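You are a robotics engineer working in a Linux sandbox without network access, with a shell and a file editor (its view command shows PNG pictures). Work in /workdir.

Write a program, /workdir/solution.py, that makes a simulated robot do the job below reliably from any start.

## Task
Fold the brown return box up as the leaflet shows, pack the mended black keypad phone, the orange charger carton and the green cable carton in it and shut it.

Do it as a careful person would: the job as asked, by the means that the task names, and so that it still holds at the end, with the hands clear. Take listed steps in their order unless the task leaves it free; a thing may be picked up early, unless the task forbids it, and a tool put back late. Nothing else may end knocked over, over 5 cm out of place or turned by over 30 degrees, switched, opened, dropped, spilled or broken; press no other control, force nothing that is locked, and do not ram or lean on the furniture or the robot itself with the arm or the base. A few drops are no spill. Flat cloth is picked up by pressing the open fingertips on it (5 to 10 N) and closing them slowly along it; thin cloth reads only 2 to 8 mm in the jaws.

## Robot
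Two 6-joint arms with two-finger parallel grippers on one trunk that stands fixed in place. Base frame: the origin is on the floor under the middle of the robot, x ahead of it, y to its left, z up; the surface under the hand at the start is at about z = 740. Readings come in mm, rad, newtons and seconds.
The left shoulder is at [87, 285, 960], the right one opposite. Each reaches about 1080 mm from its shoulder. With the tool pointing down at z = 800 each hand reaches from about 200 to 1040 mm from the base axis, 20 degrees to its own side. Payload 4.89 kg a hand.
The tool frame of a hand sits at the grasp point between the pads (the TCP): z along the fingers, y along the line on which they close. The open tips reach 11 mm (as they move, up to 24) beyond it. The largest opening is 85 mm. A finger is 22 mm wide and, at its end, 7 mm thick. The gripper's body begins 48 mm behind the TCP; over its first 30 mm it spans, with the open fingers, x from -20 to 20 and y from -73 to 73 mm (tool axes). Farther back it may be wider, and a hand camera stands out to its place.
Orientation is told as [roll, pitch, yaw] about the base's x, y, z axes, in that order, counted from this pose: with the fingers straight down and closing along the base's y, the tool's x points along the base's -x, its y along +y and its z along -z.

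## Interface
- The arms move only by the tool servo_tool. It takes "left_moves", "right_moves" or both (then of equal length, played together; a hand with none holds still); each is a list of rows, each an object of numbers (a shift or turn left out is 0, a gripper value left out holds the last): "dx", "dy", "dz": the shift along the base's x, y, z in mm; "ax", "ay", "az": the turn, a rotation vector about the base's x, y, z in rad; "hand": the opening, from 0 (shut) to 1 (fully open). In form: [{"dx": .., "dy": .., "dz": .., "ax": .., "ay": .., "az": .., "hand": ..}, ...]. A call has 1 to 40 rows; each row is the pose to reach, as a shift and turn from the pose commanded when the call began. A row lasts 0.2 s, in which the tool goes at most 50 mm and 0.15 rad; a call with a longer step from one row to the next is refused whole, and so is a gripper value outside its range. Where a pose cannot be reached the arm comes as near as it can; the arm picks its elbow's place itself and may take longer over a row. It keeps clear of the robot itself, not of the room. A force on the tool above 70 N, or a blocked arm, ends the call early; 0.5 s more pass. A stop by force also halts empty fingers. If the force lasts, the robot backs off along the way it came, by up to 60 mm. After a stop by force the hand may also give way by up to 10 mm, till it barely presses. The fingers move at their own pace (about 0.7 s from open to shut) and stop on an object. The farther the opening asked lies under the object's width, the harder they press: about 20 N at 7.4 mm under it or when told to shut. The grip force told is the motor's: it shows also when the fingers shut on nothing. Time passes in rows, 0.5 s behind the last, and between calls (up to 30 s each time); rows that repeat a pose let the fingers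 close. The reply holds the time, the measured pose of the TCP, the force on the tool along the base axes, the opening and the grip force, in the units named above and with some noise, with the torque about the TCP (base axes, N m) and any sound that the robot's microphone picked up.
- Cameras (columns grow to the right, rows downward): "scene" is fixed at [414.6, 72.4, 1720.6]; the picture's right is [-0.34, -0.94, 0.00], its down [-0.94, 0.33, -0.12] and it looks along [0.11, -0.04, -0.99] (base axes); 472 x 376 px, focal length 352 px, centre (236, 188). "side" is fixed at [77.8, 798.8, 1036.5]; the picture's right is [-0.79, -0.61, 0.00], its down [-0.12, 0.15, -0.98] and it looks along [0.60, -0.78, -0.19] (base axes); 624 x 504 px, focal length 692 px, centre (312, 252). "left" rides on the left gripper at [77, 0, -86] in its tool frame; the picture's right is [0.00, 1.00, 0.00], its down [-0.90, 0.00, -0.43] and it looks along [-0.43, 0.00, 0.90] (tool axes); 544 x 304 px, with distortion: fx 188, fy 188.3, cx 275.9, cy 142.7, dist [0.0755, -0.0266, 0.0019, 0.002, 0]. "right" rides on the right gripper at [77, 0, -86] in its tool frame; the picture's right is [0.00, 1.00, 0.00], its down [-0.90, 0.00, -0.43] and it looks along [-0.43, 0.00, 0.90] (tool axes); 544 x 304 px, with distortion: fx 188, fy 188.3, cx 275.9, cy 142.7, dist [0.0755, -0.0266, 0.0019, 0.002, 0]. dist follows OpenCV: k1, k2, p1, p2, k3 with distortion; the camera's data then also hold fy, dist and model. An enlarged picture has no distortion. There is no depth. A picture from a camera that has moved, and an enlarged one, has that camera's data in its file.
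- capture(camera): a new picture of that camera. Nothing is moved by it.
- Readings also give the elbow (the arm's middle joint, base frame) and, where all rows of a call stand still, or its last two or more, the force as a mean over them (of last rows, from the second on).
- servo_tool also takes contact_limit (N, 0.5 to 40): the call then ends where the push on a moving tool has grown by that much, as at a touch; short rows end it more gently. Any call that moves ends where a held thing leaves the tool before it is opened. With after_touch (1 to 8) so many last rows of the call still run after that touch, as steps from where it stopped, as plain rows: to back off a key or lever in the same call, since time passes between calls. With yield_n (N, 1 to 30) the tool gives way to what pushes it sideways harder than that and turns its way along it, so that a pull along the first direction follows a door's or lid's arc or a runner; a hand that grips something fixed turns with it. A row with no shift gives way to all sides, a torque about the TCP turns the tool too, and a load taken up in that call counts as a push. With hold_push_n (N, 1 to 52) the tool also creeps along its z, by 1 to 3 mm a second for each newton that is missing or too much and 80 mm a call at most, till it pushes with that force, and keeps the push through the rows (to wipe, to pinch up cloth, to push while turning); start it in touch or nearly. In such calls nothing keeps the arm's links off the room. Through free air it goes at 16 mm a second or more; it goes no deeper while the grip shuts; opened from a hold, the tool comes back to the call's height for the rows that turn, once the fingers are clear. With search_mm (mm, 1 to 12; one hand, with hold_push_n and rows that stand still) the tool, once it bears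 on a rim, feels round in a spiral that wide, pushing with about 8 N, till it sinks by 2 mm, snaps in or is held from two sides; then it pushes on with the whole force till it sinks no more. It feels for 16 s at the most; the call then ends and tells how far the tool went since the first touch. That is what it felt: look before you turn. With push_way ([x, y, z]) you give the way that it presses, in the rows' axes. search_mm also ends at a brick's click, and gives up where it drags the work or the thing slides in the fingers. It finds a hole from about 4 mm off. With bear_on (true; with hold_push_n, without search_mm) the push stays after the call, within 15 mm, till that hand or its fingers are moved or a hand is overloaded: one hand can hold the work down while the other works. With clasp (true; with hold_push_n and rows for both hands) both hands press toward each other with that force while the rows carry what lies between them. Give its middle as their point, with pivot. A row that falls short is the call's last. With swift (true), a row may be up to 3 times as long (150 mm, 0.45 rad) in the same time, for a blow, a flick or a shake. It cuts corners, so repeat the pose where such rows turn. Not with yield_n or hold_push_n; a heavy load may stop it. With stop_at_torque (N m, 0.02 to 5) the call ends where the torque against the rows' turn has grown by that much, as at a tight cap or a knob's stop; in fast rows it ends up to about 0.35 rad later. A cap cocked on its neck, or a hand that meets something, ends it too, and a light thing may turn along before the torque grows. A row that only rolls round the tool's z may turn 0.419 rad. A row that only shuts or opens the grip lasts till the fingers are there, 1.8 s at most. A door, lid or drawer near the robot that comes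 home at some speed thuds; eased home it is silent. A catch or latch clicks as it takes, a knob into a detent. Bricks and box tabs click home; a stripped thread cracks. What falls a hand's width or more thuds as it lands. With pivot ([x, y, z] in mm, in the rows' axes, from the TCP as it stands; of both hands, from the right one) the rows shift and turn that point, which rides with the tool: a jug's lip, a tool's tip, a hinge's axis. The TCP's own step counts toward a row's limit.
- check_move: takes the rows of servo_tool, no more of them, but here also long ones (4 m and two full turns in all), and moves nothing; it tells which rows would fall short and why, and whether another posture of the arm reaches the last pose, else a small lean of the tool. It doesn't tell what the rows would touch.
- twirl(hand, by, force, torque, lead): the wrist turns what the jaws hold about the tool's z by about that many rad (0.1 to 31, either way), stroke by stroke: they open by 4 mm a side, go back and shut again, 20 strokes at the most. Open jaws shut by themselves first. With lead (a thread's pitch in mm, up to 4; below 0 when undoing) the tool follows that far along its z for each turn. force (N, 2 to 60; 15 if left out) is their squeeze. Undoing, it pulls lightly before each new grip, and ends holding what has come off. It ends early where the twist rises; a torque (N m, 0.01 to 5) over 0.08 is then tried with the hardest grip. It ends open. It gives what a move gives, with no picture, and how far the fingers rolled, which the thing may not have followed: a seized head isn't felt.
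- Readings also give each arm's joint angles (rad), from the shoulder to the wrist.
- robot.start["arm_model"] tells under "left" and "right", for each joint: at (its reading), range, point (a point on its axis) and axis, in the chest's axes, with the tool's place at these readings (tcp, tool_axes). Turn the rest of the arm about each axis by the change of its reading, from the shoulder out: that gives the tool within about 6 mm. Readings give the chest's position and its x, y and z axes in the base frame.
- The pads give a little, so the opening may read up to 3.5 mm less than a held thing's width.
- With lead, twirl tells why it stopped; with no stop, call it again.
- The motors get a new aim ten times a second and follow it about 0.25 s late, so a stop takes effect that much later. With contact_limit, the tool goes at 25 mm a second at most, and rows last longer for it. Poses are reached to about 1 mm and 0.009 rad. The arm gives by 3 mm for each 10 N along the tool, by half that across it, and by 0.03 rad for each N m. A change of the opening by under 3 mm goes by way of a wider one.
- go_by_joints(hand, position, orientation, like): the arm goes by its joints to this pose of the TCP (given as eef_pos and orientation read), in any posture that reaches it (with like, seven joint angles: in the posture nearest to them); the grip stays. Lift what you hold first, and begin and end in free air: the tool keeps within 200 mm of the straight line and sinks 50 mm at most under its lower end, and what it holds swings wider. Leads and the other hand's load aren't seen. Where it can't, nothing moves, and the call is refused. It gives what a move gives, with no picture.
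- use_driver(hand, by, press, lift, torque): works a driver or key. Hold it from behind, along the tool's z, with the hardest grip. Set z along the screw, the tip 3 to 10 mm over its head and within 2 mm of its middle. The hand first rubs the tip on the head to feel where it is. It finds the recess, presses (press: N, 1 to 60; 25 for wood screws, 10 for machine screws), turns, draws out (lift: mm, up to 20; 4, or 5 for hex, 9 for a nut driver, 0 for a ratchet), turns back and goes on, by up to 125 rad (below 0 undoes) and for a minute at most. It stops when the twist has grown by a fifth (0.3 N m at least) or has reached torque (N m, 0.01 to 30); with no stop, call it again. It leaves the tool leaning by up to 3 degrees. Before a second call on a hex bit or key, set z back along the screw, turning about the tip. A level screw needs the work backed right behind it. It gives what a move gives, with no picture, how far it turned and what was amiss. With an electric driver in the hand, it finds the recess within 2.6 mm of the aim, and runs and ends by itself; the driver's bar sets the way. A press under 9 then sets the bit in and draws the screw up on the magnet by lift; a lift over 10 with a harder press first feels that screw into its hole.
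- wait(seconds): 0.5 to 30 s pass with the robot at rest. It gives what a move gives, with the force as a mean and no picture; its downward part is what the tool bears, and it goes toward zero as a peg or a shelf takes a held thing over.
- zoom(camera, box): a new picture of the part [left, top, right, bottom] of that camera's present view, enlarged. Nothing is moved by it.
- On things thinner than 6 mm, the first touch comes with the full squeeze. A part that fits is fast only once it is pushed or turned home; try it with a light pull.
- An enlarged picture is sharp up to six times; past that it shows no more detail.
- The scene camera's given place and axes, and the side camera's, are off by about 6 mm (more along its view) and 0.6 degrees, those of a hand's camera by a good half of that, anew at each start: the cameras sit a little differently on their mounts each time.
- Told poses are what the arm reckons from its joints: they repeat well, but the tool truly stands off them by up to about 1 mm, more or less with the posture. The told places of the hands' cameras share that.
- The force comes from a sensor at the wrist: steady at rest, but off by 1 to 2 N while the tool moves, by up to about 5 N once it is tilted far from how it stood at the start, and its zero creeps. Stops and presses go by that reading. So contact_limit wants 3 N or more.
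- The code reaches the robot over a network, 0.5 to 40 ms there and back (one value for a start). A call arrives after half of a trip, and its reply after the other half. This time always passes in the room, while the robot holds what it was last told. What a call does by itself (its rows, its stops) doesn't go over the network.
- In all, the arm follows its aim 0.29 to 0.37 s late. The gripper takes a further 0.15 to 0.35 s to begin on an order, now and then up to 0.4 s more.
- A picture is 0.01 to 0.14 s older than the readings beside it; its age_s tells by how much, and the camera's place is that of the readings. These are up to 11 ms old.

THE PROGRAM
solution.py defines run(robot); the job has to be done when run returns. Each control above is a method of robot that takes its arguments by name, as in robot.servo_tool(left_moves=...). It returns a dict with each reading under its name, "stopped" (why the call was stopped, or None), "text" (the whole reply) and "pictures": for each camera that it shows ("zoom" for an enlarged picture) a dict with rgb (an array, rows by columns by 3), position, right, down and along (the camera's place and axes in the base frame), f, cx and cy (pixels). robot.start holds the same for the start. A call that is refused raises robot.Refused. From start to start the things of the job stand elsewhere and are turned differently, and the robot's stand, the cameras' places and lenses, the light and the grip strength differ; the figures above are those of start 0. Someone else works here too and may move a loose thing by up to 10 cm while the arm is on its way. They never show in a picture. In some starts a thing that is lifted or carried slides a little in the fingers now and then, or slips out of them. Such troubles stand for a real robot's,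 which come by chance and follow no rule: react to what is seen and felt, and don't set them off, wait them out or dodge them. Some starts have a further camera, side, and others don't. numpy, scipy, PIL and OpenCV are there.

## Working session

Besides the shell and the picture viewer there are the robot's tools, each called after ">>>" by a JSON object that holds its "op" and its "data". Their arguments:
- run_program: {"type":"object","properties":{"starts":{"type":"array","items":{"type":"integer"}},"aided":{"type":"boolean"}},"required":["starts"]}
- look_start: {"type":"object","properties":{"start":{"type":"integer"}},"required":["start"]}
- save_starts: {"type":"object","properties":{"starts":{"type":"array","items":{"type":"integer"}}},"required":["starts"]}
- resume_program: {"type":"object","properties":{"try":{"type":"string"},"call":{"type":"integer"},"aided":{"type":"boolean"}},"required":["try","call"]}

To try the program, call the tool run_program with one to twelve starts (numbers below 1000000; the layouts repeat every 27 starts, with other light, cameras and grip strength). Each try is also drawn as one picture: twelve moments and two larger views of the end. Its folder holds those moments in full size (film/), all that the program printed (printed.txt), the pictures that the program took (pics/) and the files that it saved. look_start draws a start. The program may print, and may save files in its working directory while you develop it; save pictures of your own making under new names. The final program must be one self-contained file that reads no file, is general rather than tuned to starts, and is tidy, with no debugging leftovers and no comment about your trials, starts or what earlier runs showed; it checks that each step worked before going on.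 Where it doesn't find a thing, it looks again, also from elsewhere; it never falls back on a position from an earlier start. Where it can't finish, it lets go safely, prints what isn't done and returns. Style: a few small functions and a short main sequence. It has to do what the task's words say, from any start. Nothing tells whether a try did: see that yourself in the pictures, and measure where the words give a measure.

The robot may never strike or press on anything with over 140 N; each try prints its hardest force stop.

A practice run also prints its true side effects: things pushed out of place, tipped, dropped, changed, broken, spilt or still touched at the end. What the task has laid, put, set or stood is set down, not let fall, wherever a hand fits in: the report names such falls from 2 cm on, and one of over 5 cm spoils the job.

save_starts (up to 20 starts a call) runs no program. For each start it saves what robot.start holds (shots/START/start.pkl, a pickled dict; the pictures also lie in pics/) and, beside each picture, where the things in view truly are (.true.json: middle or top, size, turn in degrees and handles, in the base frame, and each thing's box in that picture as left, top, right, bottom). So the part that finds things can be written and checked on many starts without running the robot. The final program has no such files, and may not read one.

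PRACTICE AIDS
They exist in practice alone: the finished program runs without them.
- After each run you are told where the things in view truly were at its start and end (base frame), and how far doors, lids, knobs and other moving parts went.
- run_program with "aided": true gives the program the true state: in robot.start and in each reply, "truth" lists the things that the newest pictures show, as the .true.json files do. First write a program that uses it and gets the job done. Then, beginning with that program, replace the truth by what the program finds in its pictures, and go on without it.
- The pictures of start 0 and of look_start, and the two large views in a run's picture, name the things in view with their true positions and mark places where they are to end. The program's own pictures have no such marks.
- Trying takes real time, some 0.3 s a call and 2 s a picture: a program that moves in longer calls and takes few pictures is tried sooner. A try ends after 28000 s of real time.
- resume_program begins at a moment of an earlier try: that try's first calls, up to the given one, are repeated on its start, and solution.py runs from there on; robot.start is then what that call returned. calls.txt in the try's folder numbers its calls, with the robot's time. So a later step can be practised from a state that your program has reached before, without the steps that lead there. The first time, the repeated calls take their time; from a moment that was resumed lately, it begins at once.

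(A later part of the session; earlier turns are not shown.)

>>> {"op": "run_program", "data": {"starts": [165,170,172,174,176,178,179,182,184,185,187,188]}}

```text
start 165: the program ran to its end; ended at 519 s after 320 calls; force stops 0; side effects: none; picture: runs/080_start165/film.png
truly, at the start (base frame, mm): brown return box middle [645.0, 106.0, 741.0], turned 85.0 degrees; mended black keypad phone middle [521.0, -132.0, 748.0], turned 93.0 degrees; brown return box inside top [643.0, 106.0, 743.0], turned 85.0 degrees; orange charger carton middle [641.0, -161.0, 752.0], turned 127.0 degrees; green cable carton middle [779.0, -156.0, 749.0], turned -4.0 degrees; yellow polishing cloth middle [453.0, -422.0, 760.0], its own corners [[527.0, -371.0, 741.0], [510.0, -464.0, 743.0], [388.0, -498.0, 741.0], [474.0, -359.0, 750.0]], 24% lying open; brown return box right side middle [655.0, 226.0, 741.0], turned to 0.0 degrees (shut 90.0, open 0.0); green bench cloth middle [674.0, -426.0, 765.0], its own corners [[594.0, -411.0, 755.0], [591.0, -486.0, 745.0], [638.0, -469.0, 767.0], [699.0, -316.0, 741.0]], 22% lying open; brown return box right front ear middle [742.0, 218.0, 741.0], turned to -0.0 degrees (shut 90.0, open 0.0); brown return box right back ear middle [571.0, 233.0, 741.0], turned to 0.0 degrees (shut 90.0, open 0.0); brown return box front wall middle [730.0, 99.0, 741.0], turned to -0.0 degrees (shut 90.0, open 0.0); brown return box back wall middle [560.0, 113.0, 741.0], turned to -0.0 degrees (shut 90.0, open 0.0); brown return box wall top middle [757.0, 97.0, 741.0], turned to -0.0 degrees (shut 90.0, open 0.0); brown return box right lid wing middle [487.0, 229.0, 741.0], turned to 0.0 degrees (shut 90.0, open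 0.0); brown return box left back ear middle [551.0, -6.0, 741.0], turned to 0.0 degrees (shut 90.0, open 0.0); brown return box inner wall middle [783.0, 94.0, 741.0], turned to -0.0 degrees (shut 90.0, open 0.0)
truly, at the end (base frame, mm): brown return box middle [457.0, 132.0, 741.0], turned -88.0 degrees; mended black keypad phone middle [481.0, 162.0, 751.0], turned -178.0 degrees; brown return box inside top [459.0, 132.0, 743.0], turned -88.0 degrees; orange charger carton middle [461.0, 82.0, 755.0], turned 92.0 degrees; green cable carton middle [432.0, 156.0, 752.0], turned 1.0 degrees; brown return box right lid wing middle [465.0, 41.0, 771.0], turned to 92.0 degrees (shut 90.0, open 0.0); brown return box left lid wing middle [458.0, 224.0, 771.0], turned to 91.1 degrees (shut 90.0, open 0.0); brown return box right side middle [460.0, 36.0, 765.0], turned to 90.1 degrees (shut 90.0, open 0.0); brown return box left side middle [454.0, 228.0, 765.0], turned to 90.3 degrees (shut 90.0, open 0.0); brown return box lid middle [464.0, 132.0, 789.0], turned to 92.5 degrees (shut 90.0, open 0.0); brown return box left back ear middle [513.0, 204.0, 765.0], turned to 89.4 degrees (shut 90.0, open 0.0); brown return box right front ear middle [401.0, 63.0, 765.0], turned to 89.6 degrees (shut 90.0, open 0.0); brown return box right back ear middle [518.0, 64.0, 765.0], turned to 89.4 degrees (shut 90.0, open 0.0); brown return box left front ear middle [397.0, 197.0, 765.0], turned to 89.6 degrees (shut 90.0, open 0.0); brown return box wall top middle [399.0, 130.0, 789.0], turned to 87.8 degrees (shut 90.0, open 0.0); brown return box lid flap middle [407.0, 130.0, 770.0], turned to 87.0 degrees (shut 90.0, open 0.0)
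truly, parts that move: brown return box right side turns from 90 (shut) to 0 (open) degrees: 0 at the start, 0 to 158.5 on the way, 90.1 at the end; brown return box right front ear turns from 90 (shut) to 0 (open) degrees: -0 at the start, -71 to 166.8 on the way, 89.6 at the end; brown return box right back ear turns from 90 (shut) to 0 (open) degrees: 0 at the start, -70.9 to 172 on the way, 89.4 at the end; brown return box front wall turns from 90 (shut) to 0 (open) degrees: -0 at the start, -0 to 90.6 on the way, 89.4 at the end; brown return box back wall turns from 90 (shut) to 0 (open) degrees: -0 at the start, -0.3 to 90.6 on the way, 87.3 at the end; brown return box wall top turns from 90 (shut) to 0 (open) degrees: -0 at the start, -0 to 98.4 on the way, 87.8 at the end; brown return box right lid wing turns from 90 (shut) to 0 (open) degrees: 0 at the start, 0 to 162.1 on the way, 92 at the end; brown return box left back ear turns from 90 (shut) to 0 (open) degrees: 0 at the start, -71.6 to 169.2 on the way, 89.4 at the end
the box is folded, packed and shut

start 170: the program ran to its end; ended at 501 s after 302 calls; force stops 0; side effects: none; picture: runs/080_start170/film.png
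truly, at the start (base frame, mm): brown return box middle [627.0, 10.0, 741.0], turned -156.0 degrees; mended black keypad phone middle [471.0, -195.0, 748.0], turned -172.0 degrees; brown return box inside top [627.0, 9.0, 743.0], turned -156.0 degrees; orange charger carton middle [565.0, -313.0, 752.0], turned -147.0 degrees; green cable carton middle [684.0, -317.0, 749.0], turned 14.0 degrees; brown return box left front ear middle [701.0, 139.0, 741.0], turned to -0.0 degrees (shut 90.0, open 0.0); brown return box front wall middle [592.0, 89.0, 741.0], turned to -0.0 degrees (shut 90.0, open 0.0); brown return box wall top middle [582.0, 113.0, 741.0], turned to -0.0 degrees (shut 90.0, open 0.0); brown return box inner wall middle [571.0, 137.0, 741.0], turned to -0.0 degrees (shut 90.0, open 0.0); brown return box left side middle [737.0, 59.0, 741.0], turned to 0.0 degrees (shut 90.0, open 0.0); brown return box right front ear middle [482.0, 42.0, 741.0], turned to -0.0 degrees (shut 90.0, open 0.0); yellow polishing cloth middle [503.0, -522.0, 760.0], its own corners [[578.0, -471.0, 741.0], [560.0, -563.0, 743.0], [438.0, -597.0, 741.0], [525.0, -459.0, 750.0]], 24% lying open; brown return box left back ear middle [770.0, -19.0, 741.0], turned to 0.0 degrees (shut 90.0, open 0.0); brown return box back wall middle [661.0, -68.0, 741.0], turned to -0.0 degrees (shut 90.0, open 0.0); brown return box right side middle [516.0, -38.0, 741.0], turned to 0.0 degrees (shut 90.0, open 0.0); green bench cloth middle [724.0, -526.0, 765.0], its own corners [[644.0, -511.0, 755.0], [642.0, -586.0, 745.0], [688.0, -568.0, 767.0], [749.0, -416.0, 741.0]], 22% lying open
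truly, at the end (base frame, mm): brown return box middle [477.0, 34.0, 741.0], turned -88.0 degrees; mended black keypad phone middle [502.0, 65.0, 751.0], turned 1.0 degrees; brown return box inside top [478.0, 34.0, 743.0], turned -88.0 degrees; orange charger carton middle [482.0, -16.0, 755.0], turned -89.0 degrees; green cable carton middle [452.0, 58.0, 752.0], turned 2.0 degrees; brown return box right lid wing middle [483.0, -57.0, 772.0], turned to 91.3 degrees (shut 90.0, open 0.0); brown return box left lid wing middle [479.0, 126.0, 772.0], turned to 91.1 degrees (shut 90.0, open 0.0); brown return box right side middle [479.0, -62.0, 765.0], turned to 90.4 degrees (shut 90.0, open 0.0); brown return box left side middle [474.0, 130.0, 765.0], turned to 90.4 degrees (shut 90.0, open 0.0); brown return box lid middle [484.0, 34.0, 789.0], turned to 92.2 degrees (shut 90.0, open 0.0); brown return box left back ear middle [533.0, 105.0, 765.0], turned to 89.4 degrees (shut 90.0, open 0.0); brown return box right back ear middle [537.0, -34.0, 765.0], turned to 89.4 degrees (shut 90.0, open 0.0); brown return box right front ear middle [420.0, -35.0, 765.0], turned to 89.6 degrees (shut 90.0, open 0.0); brown return box left front ear middle [417.0, 100.0, 765.0], turned to 89.6 degrees (shut 90.0, open 0.0); brown return box wall top middle [418.0, 33.0, 789.0], turned to 88.5 degrees (shut 90.0, open 0.0); brown return box lid flap middle [426.0, 33.0, 770.0], turned to 87.3 degrees (shut 90.0, open 0.0)
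truly, parts that move: brown return box left front ear turns from 90 (shut) to 0 (open) degrees: -0 at the start, -71.9 to 164.5 on the way, 89.6 at the end; brown return box front wall turns from 90 (shut) to 0 (open) degrees: -0 at the start, -0.1 to 90.6 on the way, 89.4 at the end; brown return box wall top turns from 90 (shut) to 0 (open) degrees: -0 at the start, -0 to 98.5 on the way, 88.5 at the end; brown return box inner wall turns from 90 (shut) to 0 (open) degrees: -0 at the start, -0 to 108.4 on the way, 90.7 at the end; brown return box left side turns from 90 (shut) to 0 (open) degrees: 0 at the start, 0 to 158.8 on the way, 90.4 at the end; brown return box right front ear turns from 90 (shut) to 0 (open) degrees: -0 at the start, -72.5 to 164.5 on the way, 89.6 at the end; brown return box left back ear turns from 90 (shut) to 0 (open) degrees: 0 at the start, -71.8 to 170.8 on the way, 89.4 at the end; brown return box back wall turns from 90 (shut) to 0 (open) degrees: -0 at the start, -0.3 to 90.6 on the way, 87.2 at the end
the box is folded, packed and shut

start 172: the program ran to its end; ended at 588 s after 355 calls; force stops 3, the hardest at 70 N; side effects: none; picture: runs/080_start172/film.png
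truly, at the start (base frame, mm): brown return box middle [491.0, 146.0, 741.0], turned 28.0 degrees; mended black keypad phone middle [553.0, -93.0, 748.0], turned -156.0 degrees; brown return box inside top [490.0, 148.0, 743.0], turned 28.0 degrees; orange charger carton middle [372.0, -65.0, 752.0], turned 21.0 degrees; green cable carton middle [638.0, -105.0, 749.0], turned -3.0 degrees; green bench cloth middle [574.0, -326.0, 765.0], its own corners [[494.0, -311.0, 755.0], [491.0, -386.0, 745.0], [538.0, -369.0, 767.0], [599.0, -216.0, 741.0]], 22% lying open; brown return box right back ear middle [557.0, 277.0, 741.0], turned to 0.0 degrees (shut 90.0, open 0.0); brown return box right lid wing middle [509.0, 346.0, 741.0], turned to 0.0 degrees (shut 90.0, open 0.0); brown return box back wall middle [451.0, 222.0, 741.0], turned to -0.0 degrees (shut 90.0, open 0.0); brown return box lid middle [414.0, 292.0, 741.0], turned to -0.0 degrees (shut 90.0, open 0.0); brown return box right side middle [597.0, 202.0, 741.0], turned to 0.0 degrees (shut 90.0, open 0.0); brown return box lid flap middle [379.0, 359.0, 741.0], turned to 0.0 degrees (shut 90.0, open 0.0); brown return box inner wall middle [555.0, 24.0, 741.0], turned to -0.0 degrees (shut 90.0, open 0.0); brown return box right front ear middle [638.0, 125.0, 741.0], turned to -0.0 degrees (shut 90.0, open 0.0); brown return box wall top middle [543.0, 47.0, 741.0], turned to -0.0 degrees (shut 90.0, open 0.0); box folding leaflet middle [823.0, 69.0, 873.0], turned -94.0 degrees
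truly, at the end (base frame, mm): brown return box middle [416.0, 219.0, 741.0], turned -88.0 degrees; mended black keypad phone middle [441.0, 249.0, 751.0], turned 2.0 degrees; brown return box inside top [418.0, 219.0, 743.0], turned -88.0 degrees; orange charger carton middle [420.0, 169.0, 755.0], turned 92.0 degrees; green cable carton middle [392.0, 244.0, 752.0], turned 1.0 degrees; brown return box left lid wing middle [418.0, 311.0, 772.0], turned to 90.4 degrees (shut 90.0, open 0.0); brown return box right lid wing middle [423.0, 128.0, 772.0], turned to 90.8 degrees (shut 90.0, open 0.0); brown return box left side middle [413.0, 316.0, 765.0], turned to 90.4 degrees (shut 90.0, open 0.0); brown return box right side middle [419.0, 123.0, 765.0], turned to 90.4 degrees (shut 90.0, open 0.0); brown return box lid middle [424.0, 220.0, 789.0], turned to 91.7 degrees (shut 90.0, open 0.0); brown return box left back ear middle [473.0, 291.0, 765.0], turned to 89.4 degrees (shut 90.0, open 0.0); brown return box right front ear middle [360.0, 150.0, 765.0], turned to 89.6 degrees (shut 90.0, open 0.0); brown return box right back ear middle [477.0, 151.0, 765.0], turned to 89.4 degrees (shut 90.0, open 0.0); brown return box left front ear middle [356.0, 285.0, 765.0], turned to 89.6 degrees (shut 90.0, open 0.0); brown return box wall top middle [358.0, 217.0, 789.0], turned to 86.8 degrees (shut 90.0, open 0.0); brown return box lid flap middle [366.0, 218.0, 771.0], turned to 87.7 degrees (shut 90.0, open 0.0)
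truly, parts that move: brown return box right back ear turns from 90 (shut) to 0 (open) degrees: 0 at the start, -70 to 171.4 on the way, 89.4 at the end; brown return box right lid wing turns from 90 (shut) to 0 (open) degrees: 0 at the start, 0 to 159.7 on the way, 90.8 at the end; brown return box back wall turns from 90 (shut) to 0 (open) degrees: -0 at the start, -0.2 to 90.6 on the way, 87.2 at the end; brown return box lid turns from 90 (shut) to 0 (open) degrees: -0 at the start, -0.2 to 91.7 on the way, 91.7 at the end; brown return box right side turns from 90 (shut) to 0 (open) degrees: 0 at the start, 0 to 158.2 on the way, 90.4 at the end; brown return box lid flap turns from 90 (shut) to 0 (open) degrees: 0 at the start, 0 to 121.2 on the way, 87.7 at the end; brown return box inner wall turns from 90 (shut) to 0 (open) degrees: -0 at the start, -0 to 108.8 on the way, 92.3 at the end; brown return box right front ear turns from 90 (shut) to 0 (open) degrees: -0 at the start, -70 to 165.3 on the way, 89.6 at the end
trouble: stopped in row 3 (left hand): the force on the tool passed its limit at 70 N (the readings are from after the stop); the commanded pose is now the measured one
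trouble: stopped in row 4 (left hand): the force on the tool passed its limit at 70 N (the readings are from after the stop); the commanded pose is now the measured one
trouble: stopped in row 4 (left hand): the force on the tool passed its limit at 70 N (the readings are from after the stop); the commanded pose is now the measured one
the box is folded, packed and shut

start 174: the program ran to its end; ended at 490 s after 299 calls; force stops 0; side effects: none; picture: runs/080_start174/film.png
truly, at the start (base frame, mm): brown return box middle [502.0, -34.0, 741.0], turned 17.0 degrees; mended black keypad phone middle [696.0, -201.0, 748.0], turned 23.0 degrees; brown return box inside top [502.0, -32.0, 743.0], turned 17.0 degrees; orange charger carton middle [583.0, -275.0, 752.0], turned -32.0 degrees; green cable carton middle [754.0, -319.0, 749.0], turned 83.0 degrees; brown return box right back ear middle [593.0, 82.0, 741.0], turned to 0.0 degrees (shut 90.0, open 0.0); green bench cloth middle [674.0, -526.0, 765.0], its own corners [[594.0, -511.0, 755.0], [591.0, -586.0, 745.0], [638.0, -569.0, 767.0], [699.0, -416.0, 741.0]], 22% lying open; brown return box right lid wing middle [558.0, 159.0, 741.0], turned to 0.0 degrees (shut 90.0, open 0.0); brown return box back wall middle [478.0, 48.0, 741.0], turned to -0.0 degrees (shut 90.0, open 0.0); brown return box right side middle [617.0, 1.0, 741.0], turned to 0.0 degrees (shut 90.0, open 0.0); brown return box lid middle [454.0, 124.0, 741.0], turned to 0.0 degrees (shut 90.0, open 0.0); yellow polishing cloth middle [453.0, -522.0, 760.0], its own corners [[527.0, -471.0, 741.0], [510.0, -564.0, 743.0], [388.0, -598.0, 741.0], [474.0, -459.0, 750.0]], 24% lying open; brown return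 box lid flap middle [432.0, 197.0, 741.0], turned to 0.0 degrees (shut 90.0, open 0.0); brown return box right front ear middle [643.0, -83.0, 741.0], turned to -0.0 degrees (shut 90.0, open 0.0); brown return box front wall middle [527.0, -115.0, 741.0], turned to -0.0 degrees (shut 90.0, open 0.0); brown return box left back ear middle [363.0, 12.0, 741.0], turned to 0.0 degrees (shut 90.0, open 0.0)
truly, at the end (base frame, mm): brown return box middle [458.0, 32.0, 741.0], turned -89.0 degrees; mended black keypad phone middle [655.0, -257.0, 748.0], turned 24.0 degrees; brown return box inside top [459.0, 32.0, 743.0], turned -89.0 degrees; orange charger carton middle [584.0, -275.0, 752.0], turned -32.0 degrees; green cable carton middle [754.0, -319.0, 749.0], turned 83.0 degrees; brown return box left side middle [456.0, 128.0, 765.0], turned to 90.4 degrees (shut 90.0, open 0.0); brown return box right side middle [459.0, -64.0, 765.0], turned to 90.4 degrees (shut 90.0, open 0.0); brown return box left back ear middle [516.0, 103.0, 765.0], turned to 87.1 degrees (shut 90.0, open 0.0); brown return box right front ear middle [400.0, -36.0, 765.0], turned to 89.6 degrees (shut 90.0, open 0.0); brown return box left front ear middle [398.0, 98.0, 765.0], turned to 89.6 degrees (shut 90.0, open 0.0); brown return box right back ear middle [519.0, -37.0, 765.0], turned to 86.5 degrees (shut 90.0, open 0.0); brown return box wall top middle [399.0, 31.0, 789.0], turned to 87.3 degrees (shut 90.0, open 0.0); brown return box inner wall middle [403.0, 31.0, 766.0], turned to 91.8 degrees (shut 90.0, open 0.0); brown return box front wall middle [396.0, 31.0, 765.0], turned to 89.4 degrees (shut 90.0, open 0.0); brown return box left lid wing middle [618.0, 126.0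, 780.0], turned to 92.3 degrees (shut 90.0, open 0.0); brown return box right lid wing middle [621.0, -56.0, 780.0], turned to 91.6 degrees (shut 90.0, open 0.0)
truly, parts that move: brown return box right back ear turns from 90 (shut) to 0 (open) degrees: 0 at the start, -73 to 171.2 on the way, 86.5 at the end; brown return box right lid wing turns from 90 (shut) to 0 (open) degrees: 0 at the start, 0 to 160.1 on the way, 91.6 at the end; brown return box back wall turns from 90 (shut) to 0 (open) degrees: -0 at the start, -0.2 to 86.6 on the way, 11.5 at the end; brown return box right side turns from 90 (shut) to 0 (open) degrees: 0 at the start, 0 to 159.2 on the way, 90.4 at the end; brown return box lid turns from 90 (shut) to 0 (open) degrees: 0 at the start, -0.2 to 14 on the way, 0.9 at the end; brown return box lid flap turns from 90 (shut) to 0 (open) degrees: 0 at the start, 0 to 122.7 on the way, 61.1 at the end; brown return box right front ear turns from 90 (shut) to 0 (open) degrees: -0 at the start, -73 to 164.3 on the way, 89.6 at the end; brown return box front wall turns from 90 (shut) to 0 (open) degrees: -0 at the start, -0 to 90.6 on the way, 89.4 at the end
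trouble: the fingers have no room at the phone
trouble: the fingers have no room at the phone
trouble: the fingers have no room at the phone
trouble: the fingers have no room at the phone
trouble: the fingers have no room at the phone
I couldn't pack the phone; not done: pack the phone, pack the charger carton, pack the cable carton, shut the lid

start 176: the program ran to its end; ended at 496 s after 301 calls; force stops 0; side effects: none; picture: runs/080_start176/film.png
truly, at the start (base frame, mm): brown return box middle [418.0, 169.0, 741.0], turned -36.0 degrees; mended black keypad phone middle [350.0, -219.0, 748.0], turned -180.0 degrees; brown return box inside top [419.0, 170.0, 743.0], turned -36.0 degrees; orange charger carton middle [372.0, -48.0, 752.0], turned -3.0 degrees; green cable carton middle [462.0, -153.0, 749.0], turned 136.0 degrees; green bench cloth middle [574.0, -426.0, 765.0], its own corners [[494.0, -411.0, 755.0], [492.0, -486.0, 745.0], [538.0, -468.0, 767.0], [599.0, -316.0, 741.0]], 22% lying open; brown return box back wall middle [467.0, 238.0, 741.0], turned to 0.0 degrees (shut 90.0, open 0.0); brown return box lid middle [514.0, 303.0, 741.0], turned to 0.0 degrees (shut 90.0, open 0.0); brown return box right lid wing middle [604.0, 242.0, 741.0], turned to 0.0 degrees (shut 90.0, open 0.0); brown return box right back ear middle [565.0, 168.0, 741.0], turned to 0.0 degrees (shut 90.0, open 0.0); brown return box lid flap middle [558.0, 364.0, 741.0], turned to 0.0 degrees (shut 90.0, open 0.0); brown return box left lid wing middle [427.0, 369.0, 741.0], turned to 0.0 degrees (shut 90.0, open 0.0); brown return box left back ear middle [369.0, 307.0, 741.0], turned to 0.0 degrees (shut 90.0, open 0.0);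 brown return box right side middle [515.0, 99.0, 741.0], turned to 0.0 degrees (shut 90.0, open 0.0); brown return box left side middle [320.0, 239.0, 741.0], turned to 0.0 degrees (shut 90.0, open 0.0); brown return box front wall middle [368.0, 99.0, 741.0], turned to -0.0 degrees (shut 90.0, open 0.0)
truly, at the end (base frame, mm): brown return box middle [415.0, 133.0, 741.0], turned -88.0 degrees; mended black keypad phone middle [439.0, 167.0, 751.0], turned -179.0 degrees; brown return box inside top [417.0, 133.0, 743.0], turned -88.0 degrees; orange charger carton middle [422.0, 81.0, 755.0], turned -90.0 degrees; green cable carton middle [390.0, 157.0, 752.0], turned -178.0 degrees; brown return box left lid wing middle [416.0, 225.0, 772.0], turned to 91.4 degrees (shut 90.0, open 0.0); brown return box right lid wing middle [423.0, 41.0, 772.0], turned to 90.6 degrees (shut 90.0, open 0.0); brown return box left side middle [412.0, 229.0, 765.0], turned to 90.4 degrees (shut 90.0, open 0.0); brown return box right side middle [419.0, 37.0, 765.0], turned to 90.4 degrees (shut 90.0, open 0.0); brown return box lid middle [423.0, 133.0, 789.0], turned to 92.1 degrees (shut 90.0, open 0.0); brown return box left back ear middle [471.0, 205.0, 765.0], turned to 89.4 degrees (shut 90.0, open 0.0); brown return box right front ear middle [360.0, 64.0, 765.0], turned to 89.6 degrees (shut 90.0, open 0.0); brown return box left front ear middle [354.0, 198.0, 765.0], turned to 89.6 degrees (shut 90.0, open 0.0); brown return box right back ear middle [477.0, 65.0, 765.0], turned to 89.4 degrees (shut 90.0, open 0.0); brown return box wall top middle [357.0, 131.0, 789.0], turned to 86.8 degrees (shut 90.0, open 0.0); brown return box lid flap middle [365.0, 131.0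, 771.0], turned to 87.4 degrees (shut 90.0, open 0.0)
truly, parts that move: brown return box back wall turns from 90 (shut) to 0 (open) degrees: 0 at the start, -0.3 to 90.5 on the way, 87.2 at the end; brown return box lid turns from 90 (shut) to 0 (open) degrees: 0 at the start, -0.2 to 92.1 on the way, 92.1 at the end; brown return box right lid wing turns from 90 (shut) to 0 (open) degrees: 0 at the start, 0 to 159.4 on the way, 90.6 at the end; brown return box right back ear turns from 90 (shut) to 0 (open) degrees: 0 at the start, -72.2 to 171.5 on the way, 89.4 at the end; brown return box lid flap turns from 90 (shut) to 0 (open) degrees: 0 at the start, 0 to 119.2 on the way, 87.4 at the end; brown return box left lid wing turns from 90 (shut) to 0 (open) degrees: 0 at the start, 0 to 161 on the way, 91.4 at the end; brown return box left back ear turns from 90 (shut) to 0 (open) degrees: 0 at the start, -73.5 to 170.6 on the way, 89.4 at the end; brown return box right side turns from 90 (shut) to 0 (open) degrees: 0 at the start, 0 to 158.9 on the way, 90.4 at the end
the box is folded, packed and shut

start 178: the program ran to its end; ended at 538 s after 338 calls; force stops 0; side effects: none; picture: runs/080_start178/film.png
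truly, at the start (base frame, mm): brown return box middle [418.0, 132.0, 741.0], turned -35.0 degrees; mended black keypad phone middle [599.0, -192.0, 748.0], turned -78.0 degrees; brown return box inside top [419.0, 133.0, 743.0], turned -35.0 degrees; orange charger carton middle [352.0, -88.0, 752.0], turned -123.0 degrees; green cable carton middle [564.0, -51.0, 749.0], turned 140.0 degrees; brown return box right lid wing middle [603.0, 207.0, 741.0], turned to 0.0 degrees (shut 90.0, open 0.0); box folding leaflet middle [771.0, 80.0, 873.0], turned -93.0 degrees; brown return box lid flap middle [555.0, 330.0, 741.0], turned to 0.0 degrees (shut 90.0, open 0.0); brown return box lid middle [512.0, 268.0, 741.0], turned to 0.0 degrees (shut 90.0, open 0.0); brown return box right back ear middle [564.0, 133.0, 741.0], turned to 0.0 degrees (shut 90.0, open 0.0); brown return box back wall middle [466.0, 202.0, 741.0], turned to 0.0 degrees (shut 90.0, open 0.0); green bench cloth middle [524.0, -426.0, 765.0], its own corners [[444.0, -411.0, 755.0], [441.0, -486.0, 745.0], [488.0, -469.0, 767.0], [549.0, -316.0, 741.0]], 22% lying open; brown return box right side middle [516.0, 63.0, 741.0], turned to 0.0 degrees (shut 90.0, open 0.0); brown return box left lid wing middle [424.0, 332.0, 741.0], turned to 0.0 degrees (shut 90.0, open 0.0); brown return box left back ear middle [368.0, 270.0, 741.0], turned to 0.0 degrees (shut 90.0, open 0.0); brown return box right front ear middle [466.0, -8.0, 741.0], turned to -0.0 degrees (shut 90.0, open 0.0)
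truly, at the end (base frame, mm): brown return box middle [360.0, 134.0, 741.0], turned -88.0 degrees; mended black keypad phone middle [383.0, 166.0, 751.0], turned 2.0 degrees; brown return box inside top [362.0, 134.0, 743.0], turned -88.0 degrees; orange charger carton middle [364.0, 82.0, 755.0], turned -88.0 degrees; green cable carton middle [335.0, 158.0, 752.0], turned -178.0 degrees; brown return box right lid wing middle [369.0, 43.0, 771.0], turned to 91.9 degrees (shut 90.0, open 0.0); brown return box left lid wing middle [361.0, 226.0, 771.0], turned to 91.0 degrees (shut 90.0, open 0.0); brown return box right side middle [364.0, 38.0, 765.0], turned to 90.5 degrees (shut 90.0, open 0.0); brown return box left side middle [356.0, 230.0, 765.0], turned to 90.5 degrees (shut 90.0, open 0.0); brown return box lid middle [367.0, 135.0, 788.0], turned to 92.8 degrees (shut 90.0, open 0.0); brown return box right front ear middle [305.0, 65.0, 765.0], turned to 89.6 degrees (shut 90.0, open 0.0); brown return box left back ear middle [416.0, 207.0, 765.0], turned to 89.4 degrees (shut 90.0, open 0.0); brown return box right back ear middle [422.0, 67.0, 765.0], turned to 89.4 degrees (shut 90.0, open 0.0); brown return box left front ear middle [299.0, 199.0, 765.0], turned to 89.6 degrees (shut 90.0, open 0.0); brown return box wall top middle [302.0, 132.0, 789.0], turned to 88.5 degrees (shut 90.0, open 0.0); brown return box lid flap middle [310.0, 132.0, 769.0], turned to 86.8 degrees (shut 90.0, open 0.0)
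truly, parts that move: brown return box right lid wing turns from 90 (shut) to 0 (open) degrees: 0 at the start, 0 to 161.8 on the way, 91.9 at the end; brown return box lid flap turns from 90 (shut) to 0 (open) degrees: 0 at the start, 0 to 120.5 on the way, 86.8 at the end; brown return box lid turns from 90 (shut) to 0 (open) degrees: 0 at the start, -0.2 to 92.8 on the way, 92.8 at the end; brown return box right back ear turns from 90 (shut) to 0 (open) degrees: 0 at the start, -73.9 to 172 on the way, 89.4 at the end; brown return box back wall turns from 90 (shut) to 0 (open) degrees: 0 at the start, -0.3 to 90.5 on the way, 87.3 at the end; brown return box right side turns from 90 (shut) to 0 (open) degrees: 0 at the start, 0 to 159.4 on the way, 90.5 at the end; brown return box left lid wing turns from 90 (shut) to 0 (open) degrees: 0 at the start, 0 to 161.4 on the way, 91 at the end; brown return box left back ear turns from 90 (shut) to 0 (open) degrees: 0 at the start, -73.6 to 170.8 on the way, 89.4 at the end
trouble: the fingers have no room at the charger carton
trouble: stopped in row 3 (right hand): the held thing left the tool; the commanded pose is now the measured one
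the box is folded, packed and shut

start 179: the program ran to its end; ended at 546 s after 338 calls; force stops 0; side effects: none; picture: runs/080_start179/film.png
truly, at the start (base frame, mm): brown return box middle [559.0, 204.0, 741.0], turned 116.0 degrees; mended black keypad phone middle [458.0, -139.0, 748.0], turned -157.0 degrees; brown return box inside top [558.0, 203.0, 743.0], turned 116.0 degrees; orange charger carton middle [546.0, -104.0, 752.0], turned 174.0 degrees; green cable carton middle [667.0, -9.0, 749.0], turned 17.0 degrees; brown return box inner wall middle [684.0, 264.0, 741.0], turned to 0.0 degrees (shut 90.0, open 0.0); brown return box wall top middle [660.0, 253.0, 741.0], turned to -0.0 degrees (shut 90.0, open 0.0); brown return box front wall middle [636.0, 241.0, 741.0], turned to -0.0 degrees (shut 90.0, open 0.0); brown return box right front ear middle [586.0, 350.0, 741.0], turned to -0.0 degrees (shut 90.0, open 0.0); green bench cloth middle [674.0, -376.0, 765.0], its own corners [[594.0, -361.0, 755.0], [591.0, -436.0, 745.0], [638.0, -419.0, 767.0], [699.0, -266.0, 741.0]], 22% lying open; brown return box right side middle [507.0, 312.0, 741.0], turned to 0.0 degrees (shut 90.0, open 0.0); brown return box left front ear middle [690.0, 134.0, 741.0], turned to -0.0 degrees (shut 90.0, open 0.0); brown return box left side middle [612.0, 96.0, 741.0], turned to 0.0 degrees (shut 90.0, open 0.0); yellow polishing cloth middle [453.0, -372.0, 760.0], its own corners [[527.0, -321.0, 741.0], [510.0, -414.0, 743.0], [388.0, -448.0, 741.0], [474.0, -309.0, 750.0]], 24% lying open; brown return box back wall middle [483.0, 167.0, 741.0], turned to -0.0 degrees (shut 90.0, open 0.0); brown return box right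 back ear middle [431.0, 275.0, 741.0], turned to 0.0 degrees (shut 90.0, open 0.0)
truly, at the end (base frame, mm): brown return box middle [456.0, 183.0, 741.0], turned -88.0 degrees; mended black keypad phone middle [480.0, 216.0, 751.0], turned 2.0 degrees; brown return box inside top [458.0, 183.0, 743.0], turned -88.0 degrees; orange charger carton middle [460.0, 132.0, 755.0], turned 92.0 degrees; green cable carton middle [433.0, 207.0, 752.0], turned 2.0 degrees; brown return box left lid wing middle [457.0, 275.0, 771.0], turned to 90.4 degrees (shut 90.0, open 0.0); brown return box right lid wing middle [464.0, 91.0, 771.0], turned to 91.7 degrees (shut 90.0, open 0.0); brown return box left side middle [452.0, 279.0, 765.0], turned to 89.9 degrees (shut 90.0, open 0.0); brown return box right side middle [460.0, 86.0, 765.0], turned to 89.9 degrees (shut 90.0, open 0.0); brown return box lid middle [463.0, 183.0, 789.0], turned to 92.6 degrees (shut 90.0, open 0.0); brown return box left back ear middle [512.0, 255.0, 765.0], turned to 89.4 degrees (shut 90.0, open 0.0); brown return box right front ear middle [400.0, 113.0, 765.0], turned to 89.6 degrees (shut 90.0, open 0.0); brown return box right back ear middle [517.0, 115.0, 765.0], turned to 89.4 degrees (shut 90.0, open 0.0); brown return box left front ear middle [395.0, 248.0, 765.0], turned to 89.6 degrees (shut 90.0, open 0.0); brown return box wall top middle [397.0, 180.0, 789.0], turned to 86.6 degrees (shut 90.0, open 0.0); brown return box lid flap middle [406.0, 181.0, 770.0], turned to 87.0 degrees (shut 90.0, open 0.0)
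truly, parts that move: brown return box inner wall turns from 90 (shut) to 0 (open) degrees: 0 at the start, 0 to 108.8 on the way, 92.5 at the end; brown return box wall top turns from 90 (shut) to 0 (open) degrees: -0 at the start, -0 to 98.4 on the way, 86.6 at the end; brown return box front wall turns from 90 (shut) to 0 (open) degrees: -0 at the start, -0 to 90.5 on the way, 89.4 at the end; brown return box right front ear turns from 90 (shut) to 0 (open) degrees: -0 at the start, -72.7 to 165.3 on the way, 89.6 at the end; brown return box right side turns from 90 (shut) to 0 (open) degrees: 0 at the start, 0 to 159.1 on the way, 89.9 at the end; brown return box left front ear turns from 90 (shut) to 0 (open) degrees: -0 at the start, -71.4 to 165.3 on the way, 89.6 at the end; brown return box left side turns from 90 (shut) to 0 (open) degrees: 0 at the start, 0 to 158.7 on the way, 89.9 at the end; brown return box back wall turns from 90 (shut) to 0 (open) degrees: -0 at the start, -0.3 to 90.5 on the way, 87.3 at the end
trouble: the fingers have no room at the phone
the box is folded, packed and shut

start 182: the program ran to its end; ended at 557 s after 331 calls; force stops 0; side effects: none; picture: runs/080_start182/film.png
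truly, at the start (base frame, mm): brown return box middle [610.0, 211.0, 741.0], turned 50.0 degrees; mended black keypad phone middle [430.0, 82.0, 748.0], turned 29.0 degrees; brown return box inside top [609.0, 212.0, 743.0], turned 50.0 degrees; orange charger carton middle [687.0, -79.0, 752.0], turned -9.0 degrees; green cable carton middle [549.0, -10.0, 749.0], turned 117.0 degrees; brown return box right back ear middle [621.0, 358.0, 741.0], turned to 0.0 degrees (shut 90.0, open 0.0); brown return box right side middle [687.0, 304.0, 741.0], turned to 0.0 degrees (shut 90.0, open 0.0); brown return box right lid wing middle [550.0, 403.0, 741.0], turned to 0.0 degrees (shut 90.0, open 0.0); brown return box back wall middle [544.0, 266.0, 741.0], turned to -0.0 degrees (shut 90.0, open 0.0); brown return box right front ear middle [754.0, 248.0, 741.0], turned to -0.0 degrees (shut 90.0, open 0.0); brown return box lid middle [483.0, 317.0, 741.0], turned to 0.0 degrees (shut 90.0, open 0.0); brown return box left front ear middle [601.0, 63.0, 741.0], turned to -0.0 degrees (shut 90.0, open 0.0); brown return box front wall middle [676.0, 157.0, 741.0], turned to -0.0 degrees (shut 90.0, open 0.0); brown return box lid flap middle [425.0, 365.0, 741.0], turned to -0.0 degrees (shut 90.0, open 0.0); brown return box wall top middle [697.0, 140.0, 741.0], turned to -0.0 degrees (shut 90.0, open 0.0); green bench cloth middle [674.0, -326.0, 765.0], its own corners [[594.0, -311.0, 755.0], [591.0, -386.0, 745.0], [638.0, -369.0, 767.0], [699.0, -216.0, 741.0]], 22% lying open
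truly, at the end (base frame, mm): brown return box middle [460.0, 220.0, 741.0], turned -87.0 degrees; mended black keypad phone middle [486.0, 250.0, 751.0], turned -177.0 degrees; brown return box inside top [462.0, 220.0, 743.0], turned -87.0 degrees; orange charger carton middle [466.0, 169.0, 755.0], turned -86.0 degrees; green cable carton middle [436.0, 244.0, 752.0], turned -177.0 degrees; brown return box left lid wing middle [459.0, 312.0, 772.0], turned to 90.9 degrees (shut 90.0, open 0.0); brown return box right lid wing middle [470.0, 129.0, 772.0], turned to 90.7 degrees (shut 90.0, open 0.0); brown return box right side middle [466.0, 124.0, 765.0], turned to 89.9 degrees (shut 90.0, open 0.0); brown return box left side middle [455.0, 317.0, 765.0], turned to 89.9 degrees (shut 90.0, open 0.0); brown return box lid middle [468.0, 221.0, 789.0], turned to 92.2 degrees (shut 90.0, open 0.0); brown return box left back ear middle [515.0, 293.0, 765.0], turned to 89.4 degrees (shut 90.0, open 0.0); brown return box right front ear middle [406.0, 150.0, 765.0], turned to 89.6 degrees (shut 90.0, open 0.0); brown return box right back ear middle [523.0, 154.0, 765.0], turned to 89.4 degrees (shut 90.0, open 0.0); brown return box left front ear middle [398.0, 284.0, 765.0], turned to 89.6 degrees (shut 90.0, open 0.0); brown return box wall top middle [402.0, 217.0, 789.0], turned to 87.0 degrees (shut 90.0, open 0.0); brown return box lid flap middle [410.0, 217.0, 770.0], turned to 87.3 degrees (shut 90.0, open 0.0)
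truly, parts that move: brown return box right back ear turns from 90 (shut) to 0 (open) degrees: 0 at the start, -70.8 to 171.3 on the way, 89.4 at the end; brown return box right side turns from 90 (shut) to 0 (open) degrees: 0 at the start, 0 to 158.5 on the way, 89.9 at the end; brown return box right lid wing turns from 90 (shut) to 0 (open) degrees: 0 at the start, 0 to 159.6 on the way, 90.7 at the end; brown return box back wall turns from 90 (shut) to 0 (open) degrees: -0 at the start, -0.2 to 90.5 on the way, 87.2 at the end; brown return box right front ear turns from 90 (shut) to 0 (open) degrees: -0 at the start, -70.8 to 165 on the way, 89.6 at the end; brown return box lid turns from 90 (shut) to 0 (open) degrees: 0 at the start, -0.2 to 92.2 on the way, 92.2 at the end; brown return box left front ear turns from 90 (shut) to 0 (open) degrees: -0 at the start, -72.5 to 165.7 on the way, 89.6 at the end; brown return box front wall turns from 90 (shut) to 0 (open) degrees: -0 at the start, -0.1 to 90.6 on the way, 89.4 at the end
the box is folded, packed and shut

start 184: the program ran to its end; ended at 491 s after 300 calls; force stops 0; side effects: none; picture: runs/080_start184/film.png
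truly, at the start (base frame, mm): brown return box middle [443.0, 115.0, 741.0], turned -82.0 degrees; mended black keypad phone middle [595.0, -110.0, 748.0], turned 179.0 degrees; brown return box inside top [445.0, 115.0, 743.0], turned -82.0 degrees; orange charger carton middle [454.0, -89.0, 752.0], turned -91.0 degrees; green cable carton middle [708.0, -137.0, 749.0], turned -129.0 degrees; green bench cloth middle [674.0, -376.0, 765.0], its own corners [[594.0, -361.0, 755.0], [591.0, -436.0, 745.0], [638.0, -419.0, 767.0], [699.0, -266.0, 741.0]], 22% lying open; brown return box left lid wing middle [595.0, 245.0, 741.0], turned to 0.0 degrees (shut 90.0, open 0.0); brown return box lid flap middle [682.0, 147.0, 741.0], turned to 0.0 degrees (shut 90.0, open 0.0); yellow polishing cloth middle [453.0, -372.0, 760.0], its own corners [[527.0, -321.0, 741.0], [510.0, -414.0, 743.0], [388.0, -448.0, 741.0], [474.0, -309.0, 750.0]], 24% lying open; brown return box lid middle [607.0, 137.0, 741.0], turned to -0.0 degrees (shut 90.0, open 0.0); box folding leaflet middle [931.0, 109.0, 873.0], turned -92.0 degrees; brown return box left back ear middle [511.0, 245.0, 741.0], turned to 0.0 degrees (shut 90.0, open 0.0); brown return box right back ear middle [543.0, 7.0, 741.0], turned to 0.0 degrees (shut 90.0, open 0.0); brown return box right lid wing middle [624.0, 29.0, 741.0], turned to 0.0 degrees (shut 90.0, open 0.0); brown return box back wall middle [528.0, 126.0, 741.0], turned to -0.0 degrees (shut 90.0, open 0.0); small white spray middle [618.0, -555.0, 798.0], turned -90.0 degrees
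truly, at the end (base frame, mm): brown return box middle [454.0, 184.0, 741.0], turned -87.0 degrees; mended black keypad phone middle [476.0, 215.0, 751.0], turned -178.0 degrees; brown return box inside top [456.0, 184.0, 743.0], turned -87.0 degrees; orange charger carton middle [458.0, 135.0, 755.0], turned -87.0 degrees; green cable carton middle [428.0, 208.0, 752.0], turned -177.0 degrees; brown return box right lid wing middle [463.0, 92.0, 772.0], turned to 90.3 degrees (shut 90.0, open 0.0); brown return box left lid wing middle [454.0, 276.0, 772.0], turned to 91.0 degrees (shut 90.0, open 0.0); brown return box right side middle [459.0, 88.0, 765.0], turned to 90.4 degrees (shut 90.0, open 0.0); brown return box left side middle [450.0, 280.0, 765.0], turned to 90.4 degrees (shut 90.0, open 0.0); brown return box lid middle [461.0, 184.0, 789.0], turned to 92.2 degrees (shut 90.0, open 0.0); brown return box right front ear middle [399.0, 114.0, 765.0], turned to 89.6 degrees (shut 90.0, open 0.0); brown return box left back ear middle [509.0, 256.0, 765.0], turned to 89.4 degrees (shut 90.0, open 0.0); brown return box left front ear middle [393.0, 248.0, 765.0], turned to 89.6 degrees (shut 90.0, open 0.0); brown return box right back ear middle [516.0, 117.0, 765.0], turned to 89.4 degrees (shut 90.0, open 0.0); brown return box wall top middle [396.0, 181.0, 789.0], turned to 87.1 degrees (shut 90.0, open 0.0); brown return box lid flap middle [404.0, 182.0, 770.0], turned to 87.3 degrees (shut 90.0, open 0.0)
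truly, parts that move: brown return box left lid wing turns from 90 (shut) to 0 (open) degrees: 0 at the start, 0 to 160.1 on the way, 91 at the end; brown return box lid flap turns from 90 (shut) to 0 (open) degrees: 0 at the start, 0 to 119.8 on the way, 87.3 at the end; brown return box lid turns from 90 (shut) to 0 (open) degrees: -0 at the start, -0.2 to 92.2 on the way, 92.2 at the end; brown return box left back ear turns from 90 (shut) to 0 (open) degrees: 0 at the start, -71.7 to 172 on the way, 89.4 at the end; brown return box right back ear turns from 90 (shut) to 0 (open) degrees: 0 at the start, -71.3 to 170.9 on the way, 89.4 at the end; brown return box right lid wing turns from 90 (shut) to 0 (open) degrees: 0 at the start, 0 to 158.8 on the way, 90.3 at the end; brown return box back wall turns from 90 (shut) to 0 (open) degrees: -0 at the start, -0.2 to 90.5 on the way, 87.3 at the end; brown return box left side turns from 90 (shut) to 0 (open) degrees: 0 at the start, 0 to 158.8 on the way, 90.4 at the end
the box is folded, packed and shut

start 185: the program ran to its end; ended at 549 s after 348 calls; force stops 0; side effects: none; picture: runs/080_start185/film.png
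truly, at the start (base frame, mm): brown return box middle [519.0, 203.0, 741.0], turned 64.0 degrees; mended black keypad phone middle [421.0, -78.0, 748.0], turned -70.0 degrees; brown return box inside top [517.0, 203.0, 743.0], turned 64.0 degrees; orange charger carton middle [550.0, -112.0, 752.0], turned 89.0 degrees; green cable carton middle [709.0, 47.0, 749.0], turned -6.0 degrees; brown return box right front ear middle [650.0, 273.0, 741.0], turned to -0.0 degrees (shut 90.0, open 0.0); brown return box right side middle [571.0, 311.0, 741.0], turned to 0.0 degrees (shut 90.0, open 0.0); brown return box right back ear middle [495.0, 348.0, 741.0], turned to 0.0 degrees (shut 90.0, open 0.0); brown return box front wall middle [596.0, 165.0, 741.0], turned to -0.0 degrees (shut 90.0, open 0.0); brown return box wall top middle [620.0, 154.0, 741.0], turned to -0.0 degrees (shut 90.0, open 0.0); brown return box inner wall middle [644.0, 142.0, 741.0], turned to -0.0 degrees (shut 90.0, open 0.0); brown return box left front ear middle [545.0, 57.0, 741.0], turned to -0.0 degrees (shut 90.0, open 0.0); brown return box right lid wing middle [415.0, 374.0, 741.0], turned to 0.0 degrees (shut 90.0, open 0.0); teal port panel middle [657.0, 687.0, 760.0], turned -90.0 degrees; brown return box back wall middle [442.0, 240.0, 741.0], turned to -0.0 degrees (shut 90.0, open 0.0); yellow polishing cloth middle [453.0, -322.0, 760.0], its own corners [[527.0, -271.0, 741.0], [510.0, -364.0, 743.0], [388.0, -398.0, 741.0], [474.0, -259.0, 750.0]], 24% lying open
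truly, at the end (base frame, mm): brown return box middle [452.0, 218.0, 741.0], turned -87.0 degrees; mended black keypad phone middle [474.0, 246.0, 751.0], turned -177.0 degrees; brown return box inside top [454.0, 219.0, 743.0], turned -87.0 degrees; orange charger carton middle [456.0, 171.0, 755.0], turned 92.0 degrees; green cable carton middle [426.0, 244.0, 752.0], turned 3.0 degrees; brown return box left lid wing middle [452.0, 310.0, 771.0], turned to 91.7 degrees (shut 90.0, open 0.0); brown return box right lid wing middle [461.0, 127.0, 771.0], turned to 91.4 degrees (shut 90.0, open 0.0); brown return box left side middle [447.0, 315.0, 765.0], turned to 90.3 degrees (shut 90.0, open 0.0); brown return box right side middle [457.0, 122.0, 765.0], turned to 89.9 degrees (shut 90.0, open 0.0); brown return box lid middle [460.0, 219.0, 789.0], turned to 92.5 degrees (shut 90.0, open 0.0); brown return box left back ear middle [507.0, 291.0, 765.0], turned to 89.4 degrees (shut 90.0, open 0.0); brown return box right front ear middle [398.0, 148.0, 765.0], turned to 89.6 degrees (shut 90.0, open 0.0); brown return box left front ear middle [391.0, 283.0, 765.0], turned to 89.6 degrees (shut 90.0, open 0.0); brown return box right back ear middle [514.0, 152.0, 765.0], turned to 89.4 degrees (shut 90.0, open 0.0); brown return box wall top middle [394.0, 215.0, 789.0], turned to 85.5 degrees (shut 90.0, open 0.0); brown return box lid flap middle [402.0, 216.0, 770.0], turned to 87.0 degrees (shut 90.0, open 0.0)
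truly, parts that move: brown return box right front ear turns from 90 (shut) to 0 (open) degrees: -0 at the start, -70.1 to 164.5 on the way, 89.6 at the end; brown return box right side turns from 90 (shut) to 0 (open) degrees: 0 at the start, 0 to 158.2 on the way, 89.9 at the end; brown return box right back ear turns from 90 (shut) to 0 (open) degrees: 0 at the start, -70 to 170.2 on the way, 89.4 at the end; brown return box front wall turns from 90 (shut) to 0 (open) degrees: -0 at the start, -0 to 90.6 on the way, 89.4 at the end; brown return box wall top turns from 90 (shut) to 0 (open) degrees: -0 at the start, -0 to 98.4 on the way, 85.5 at the end; brown return box inner wall turns from 90 (shut) to 0 (open) degrees: -0 at the start, -0 to 108.7 on the way, 93.7 at the end; brown return box left front ear turns from 90 (shut) to 0 (open) degrees: -0 at the start, -72.2 to 163.6 on the way, 89.6 at the end; brown return box right lid wing turns from 90 (shut) to 0 (open) degrees: 0 at the start, 0 to 161 on the way, 91.4 at the end
trouble: stopped in row 16 (right hand): the held thing left the tool; the commanded pose is now the measured one
the box is folded, packed and shut

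start 187: the program ran to its end; ended at 522 s after 316 calls; force stops 0; side effects: none; picture: runs/080_start187/film.png
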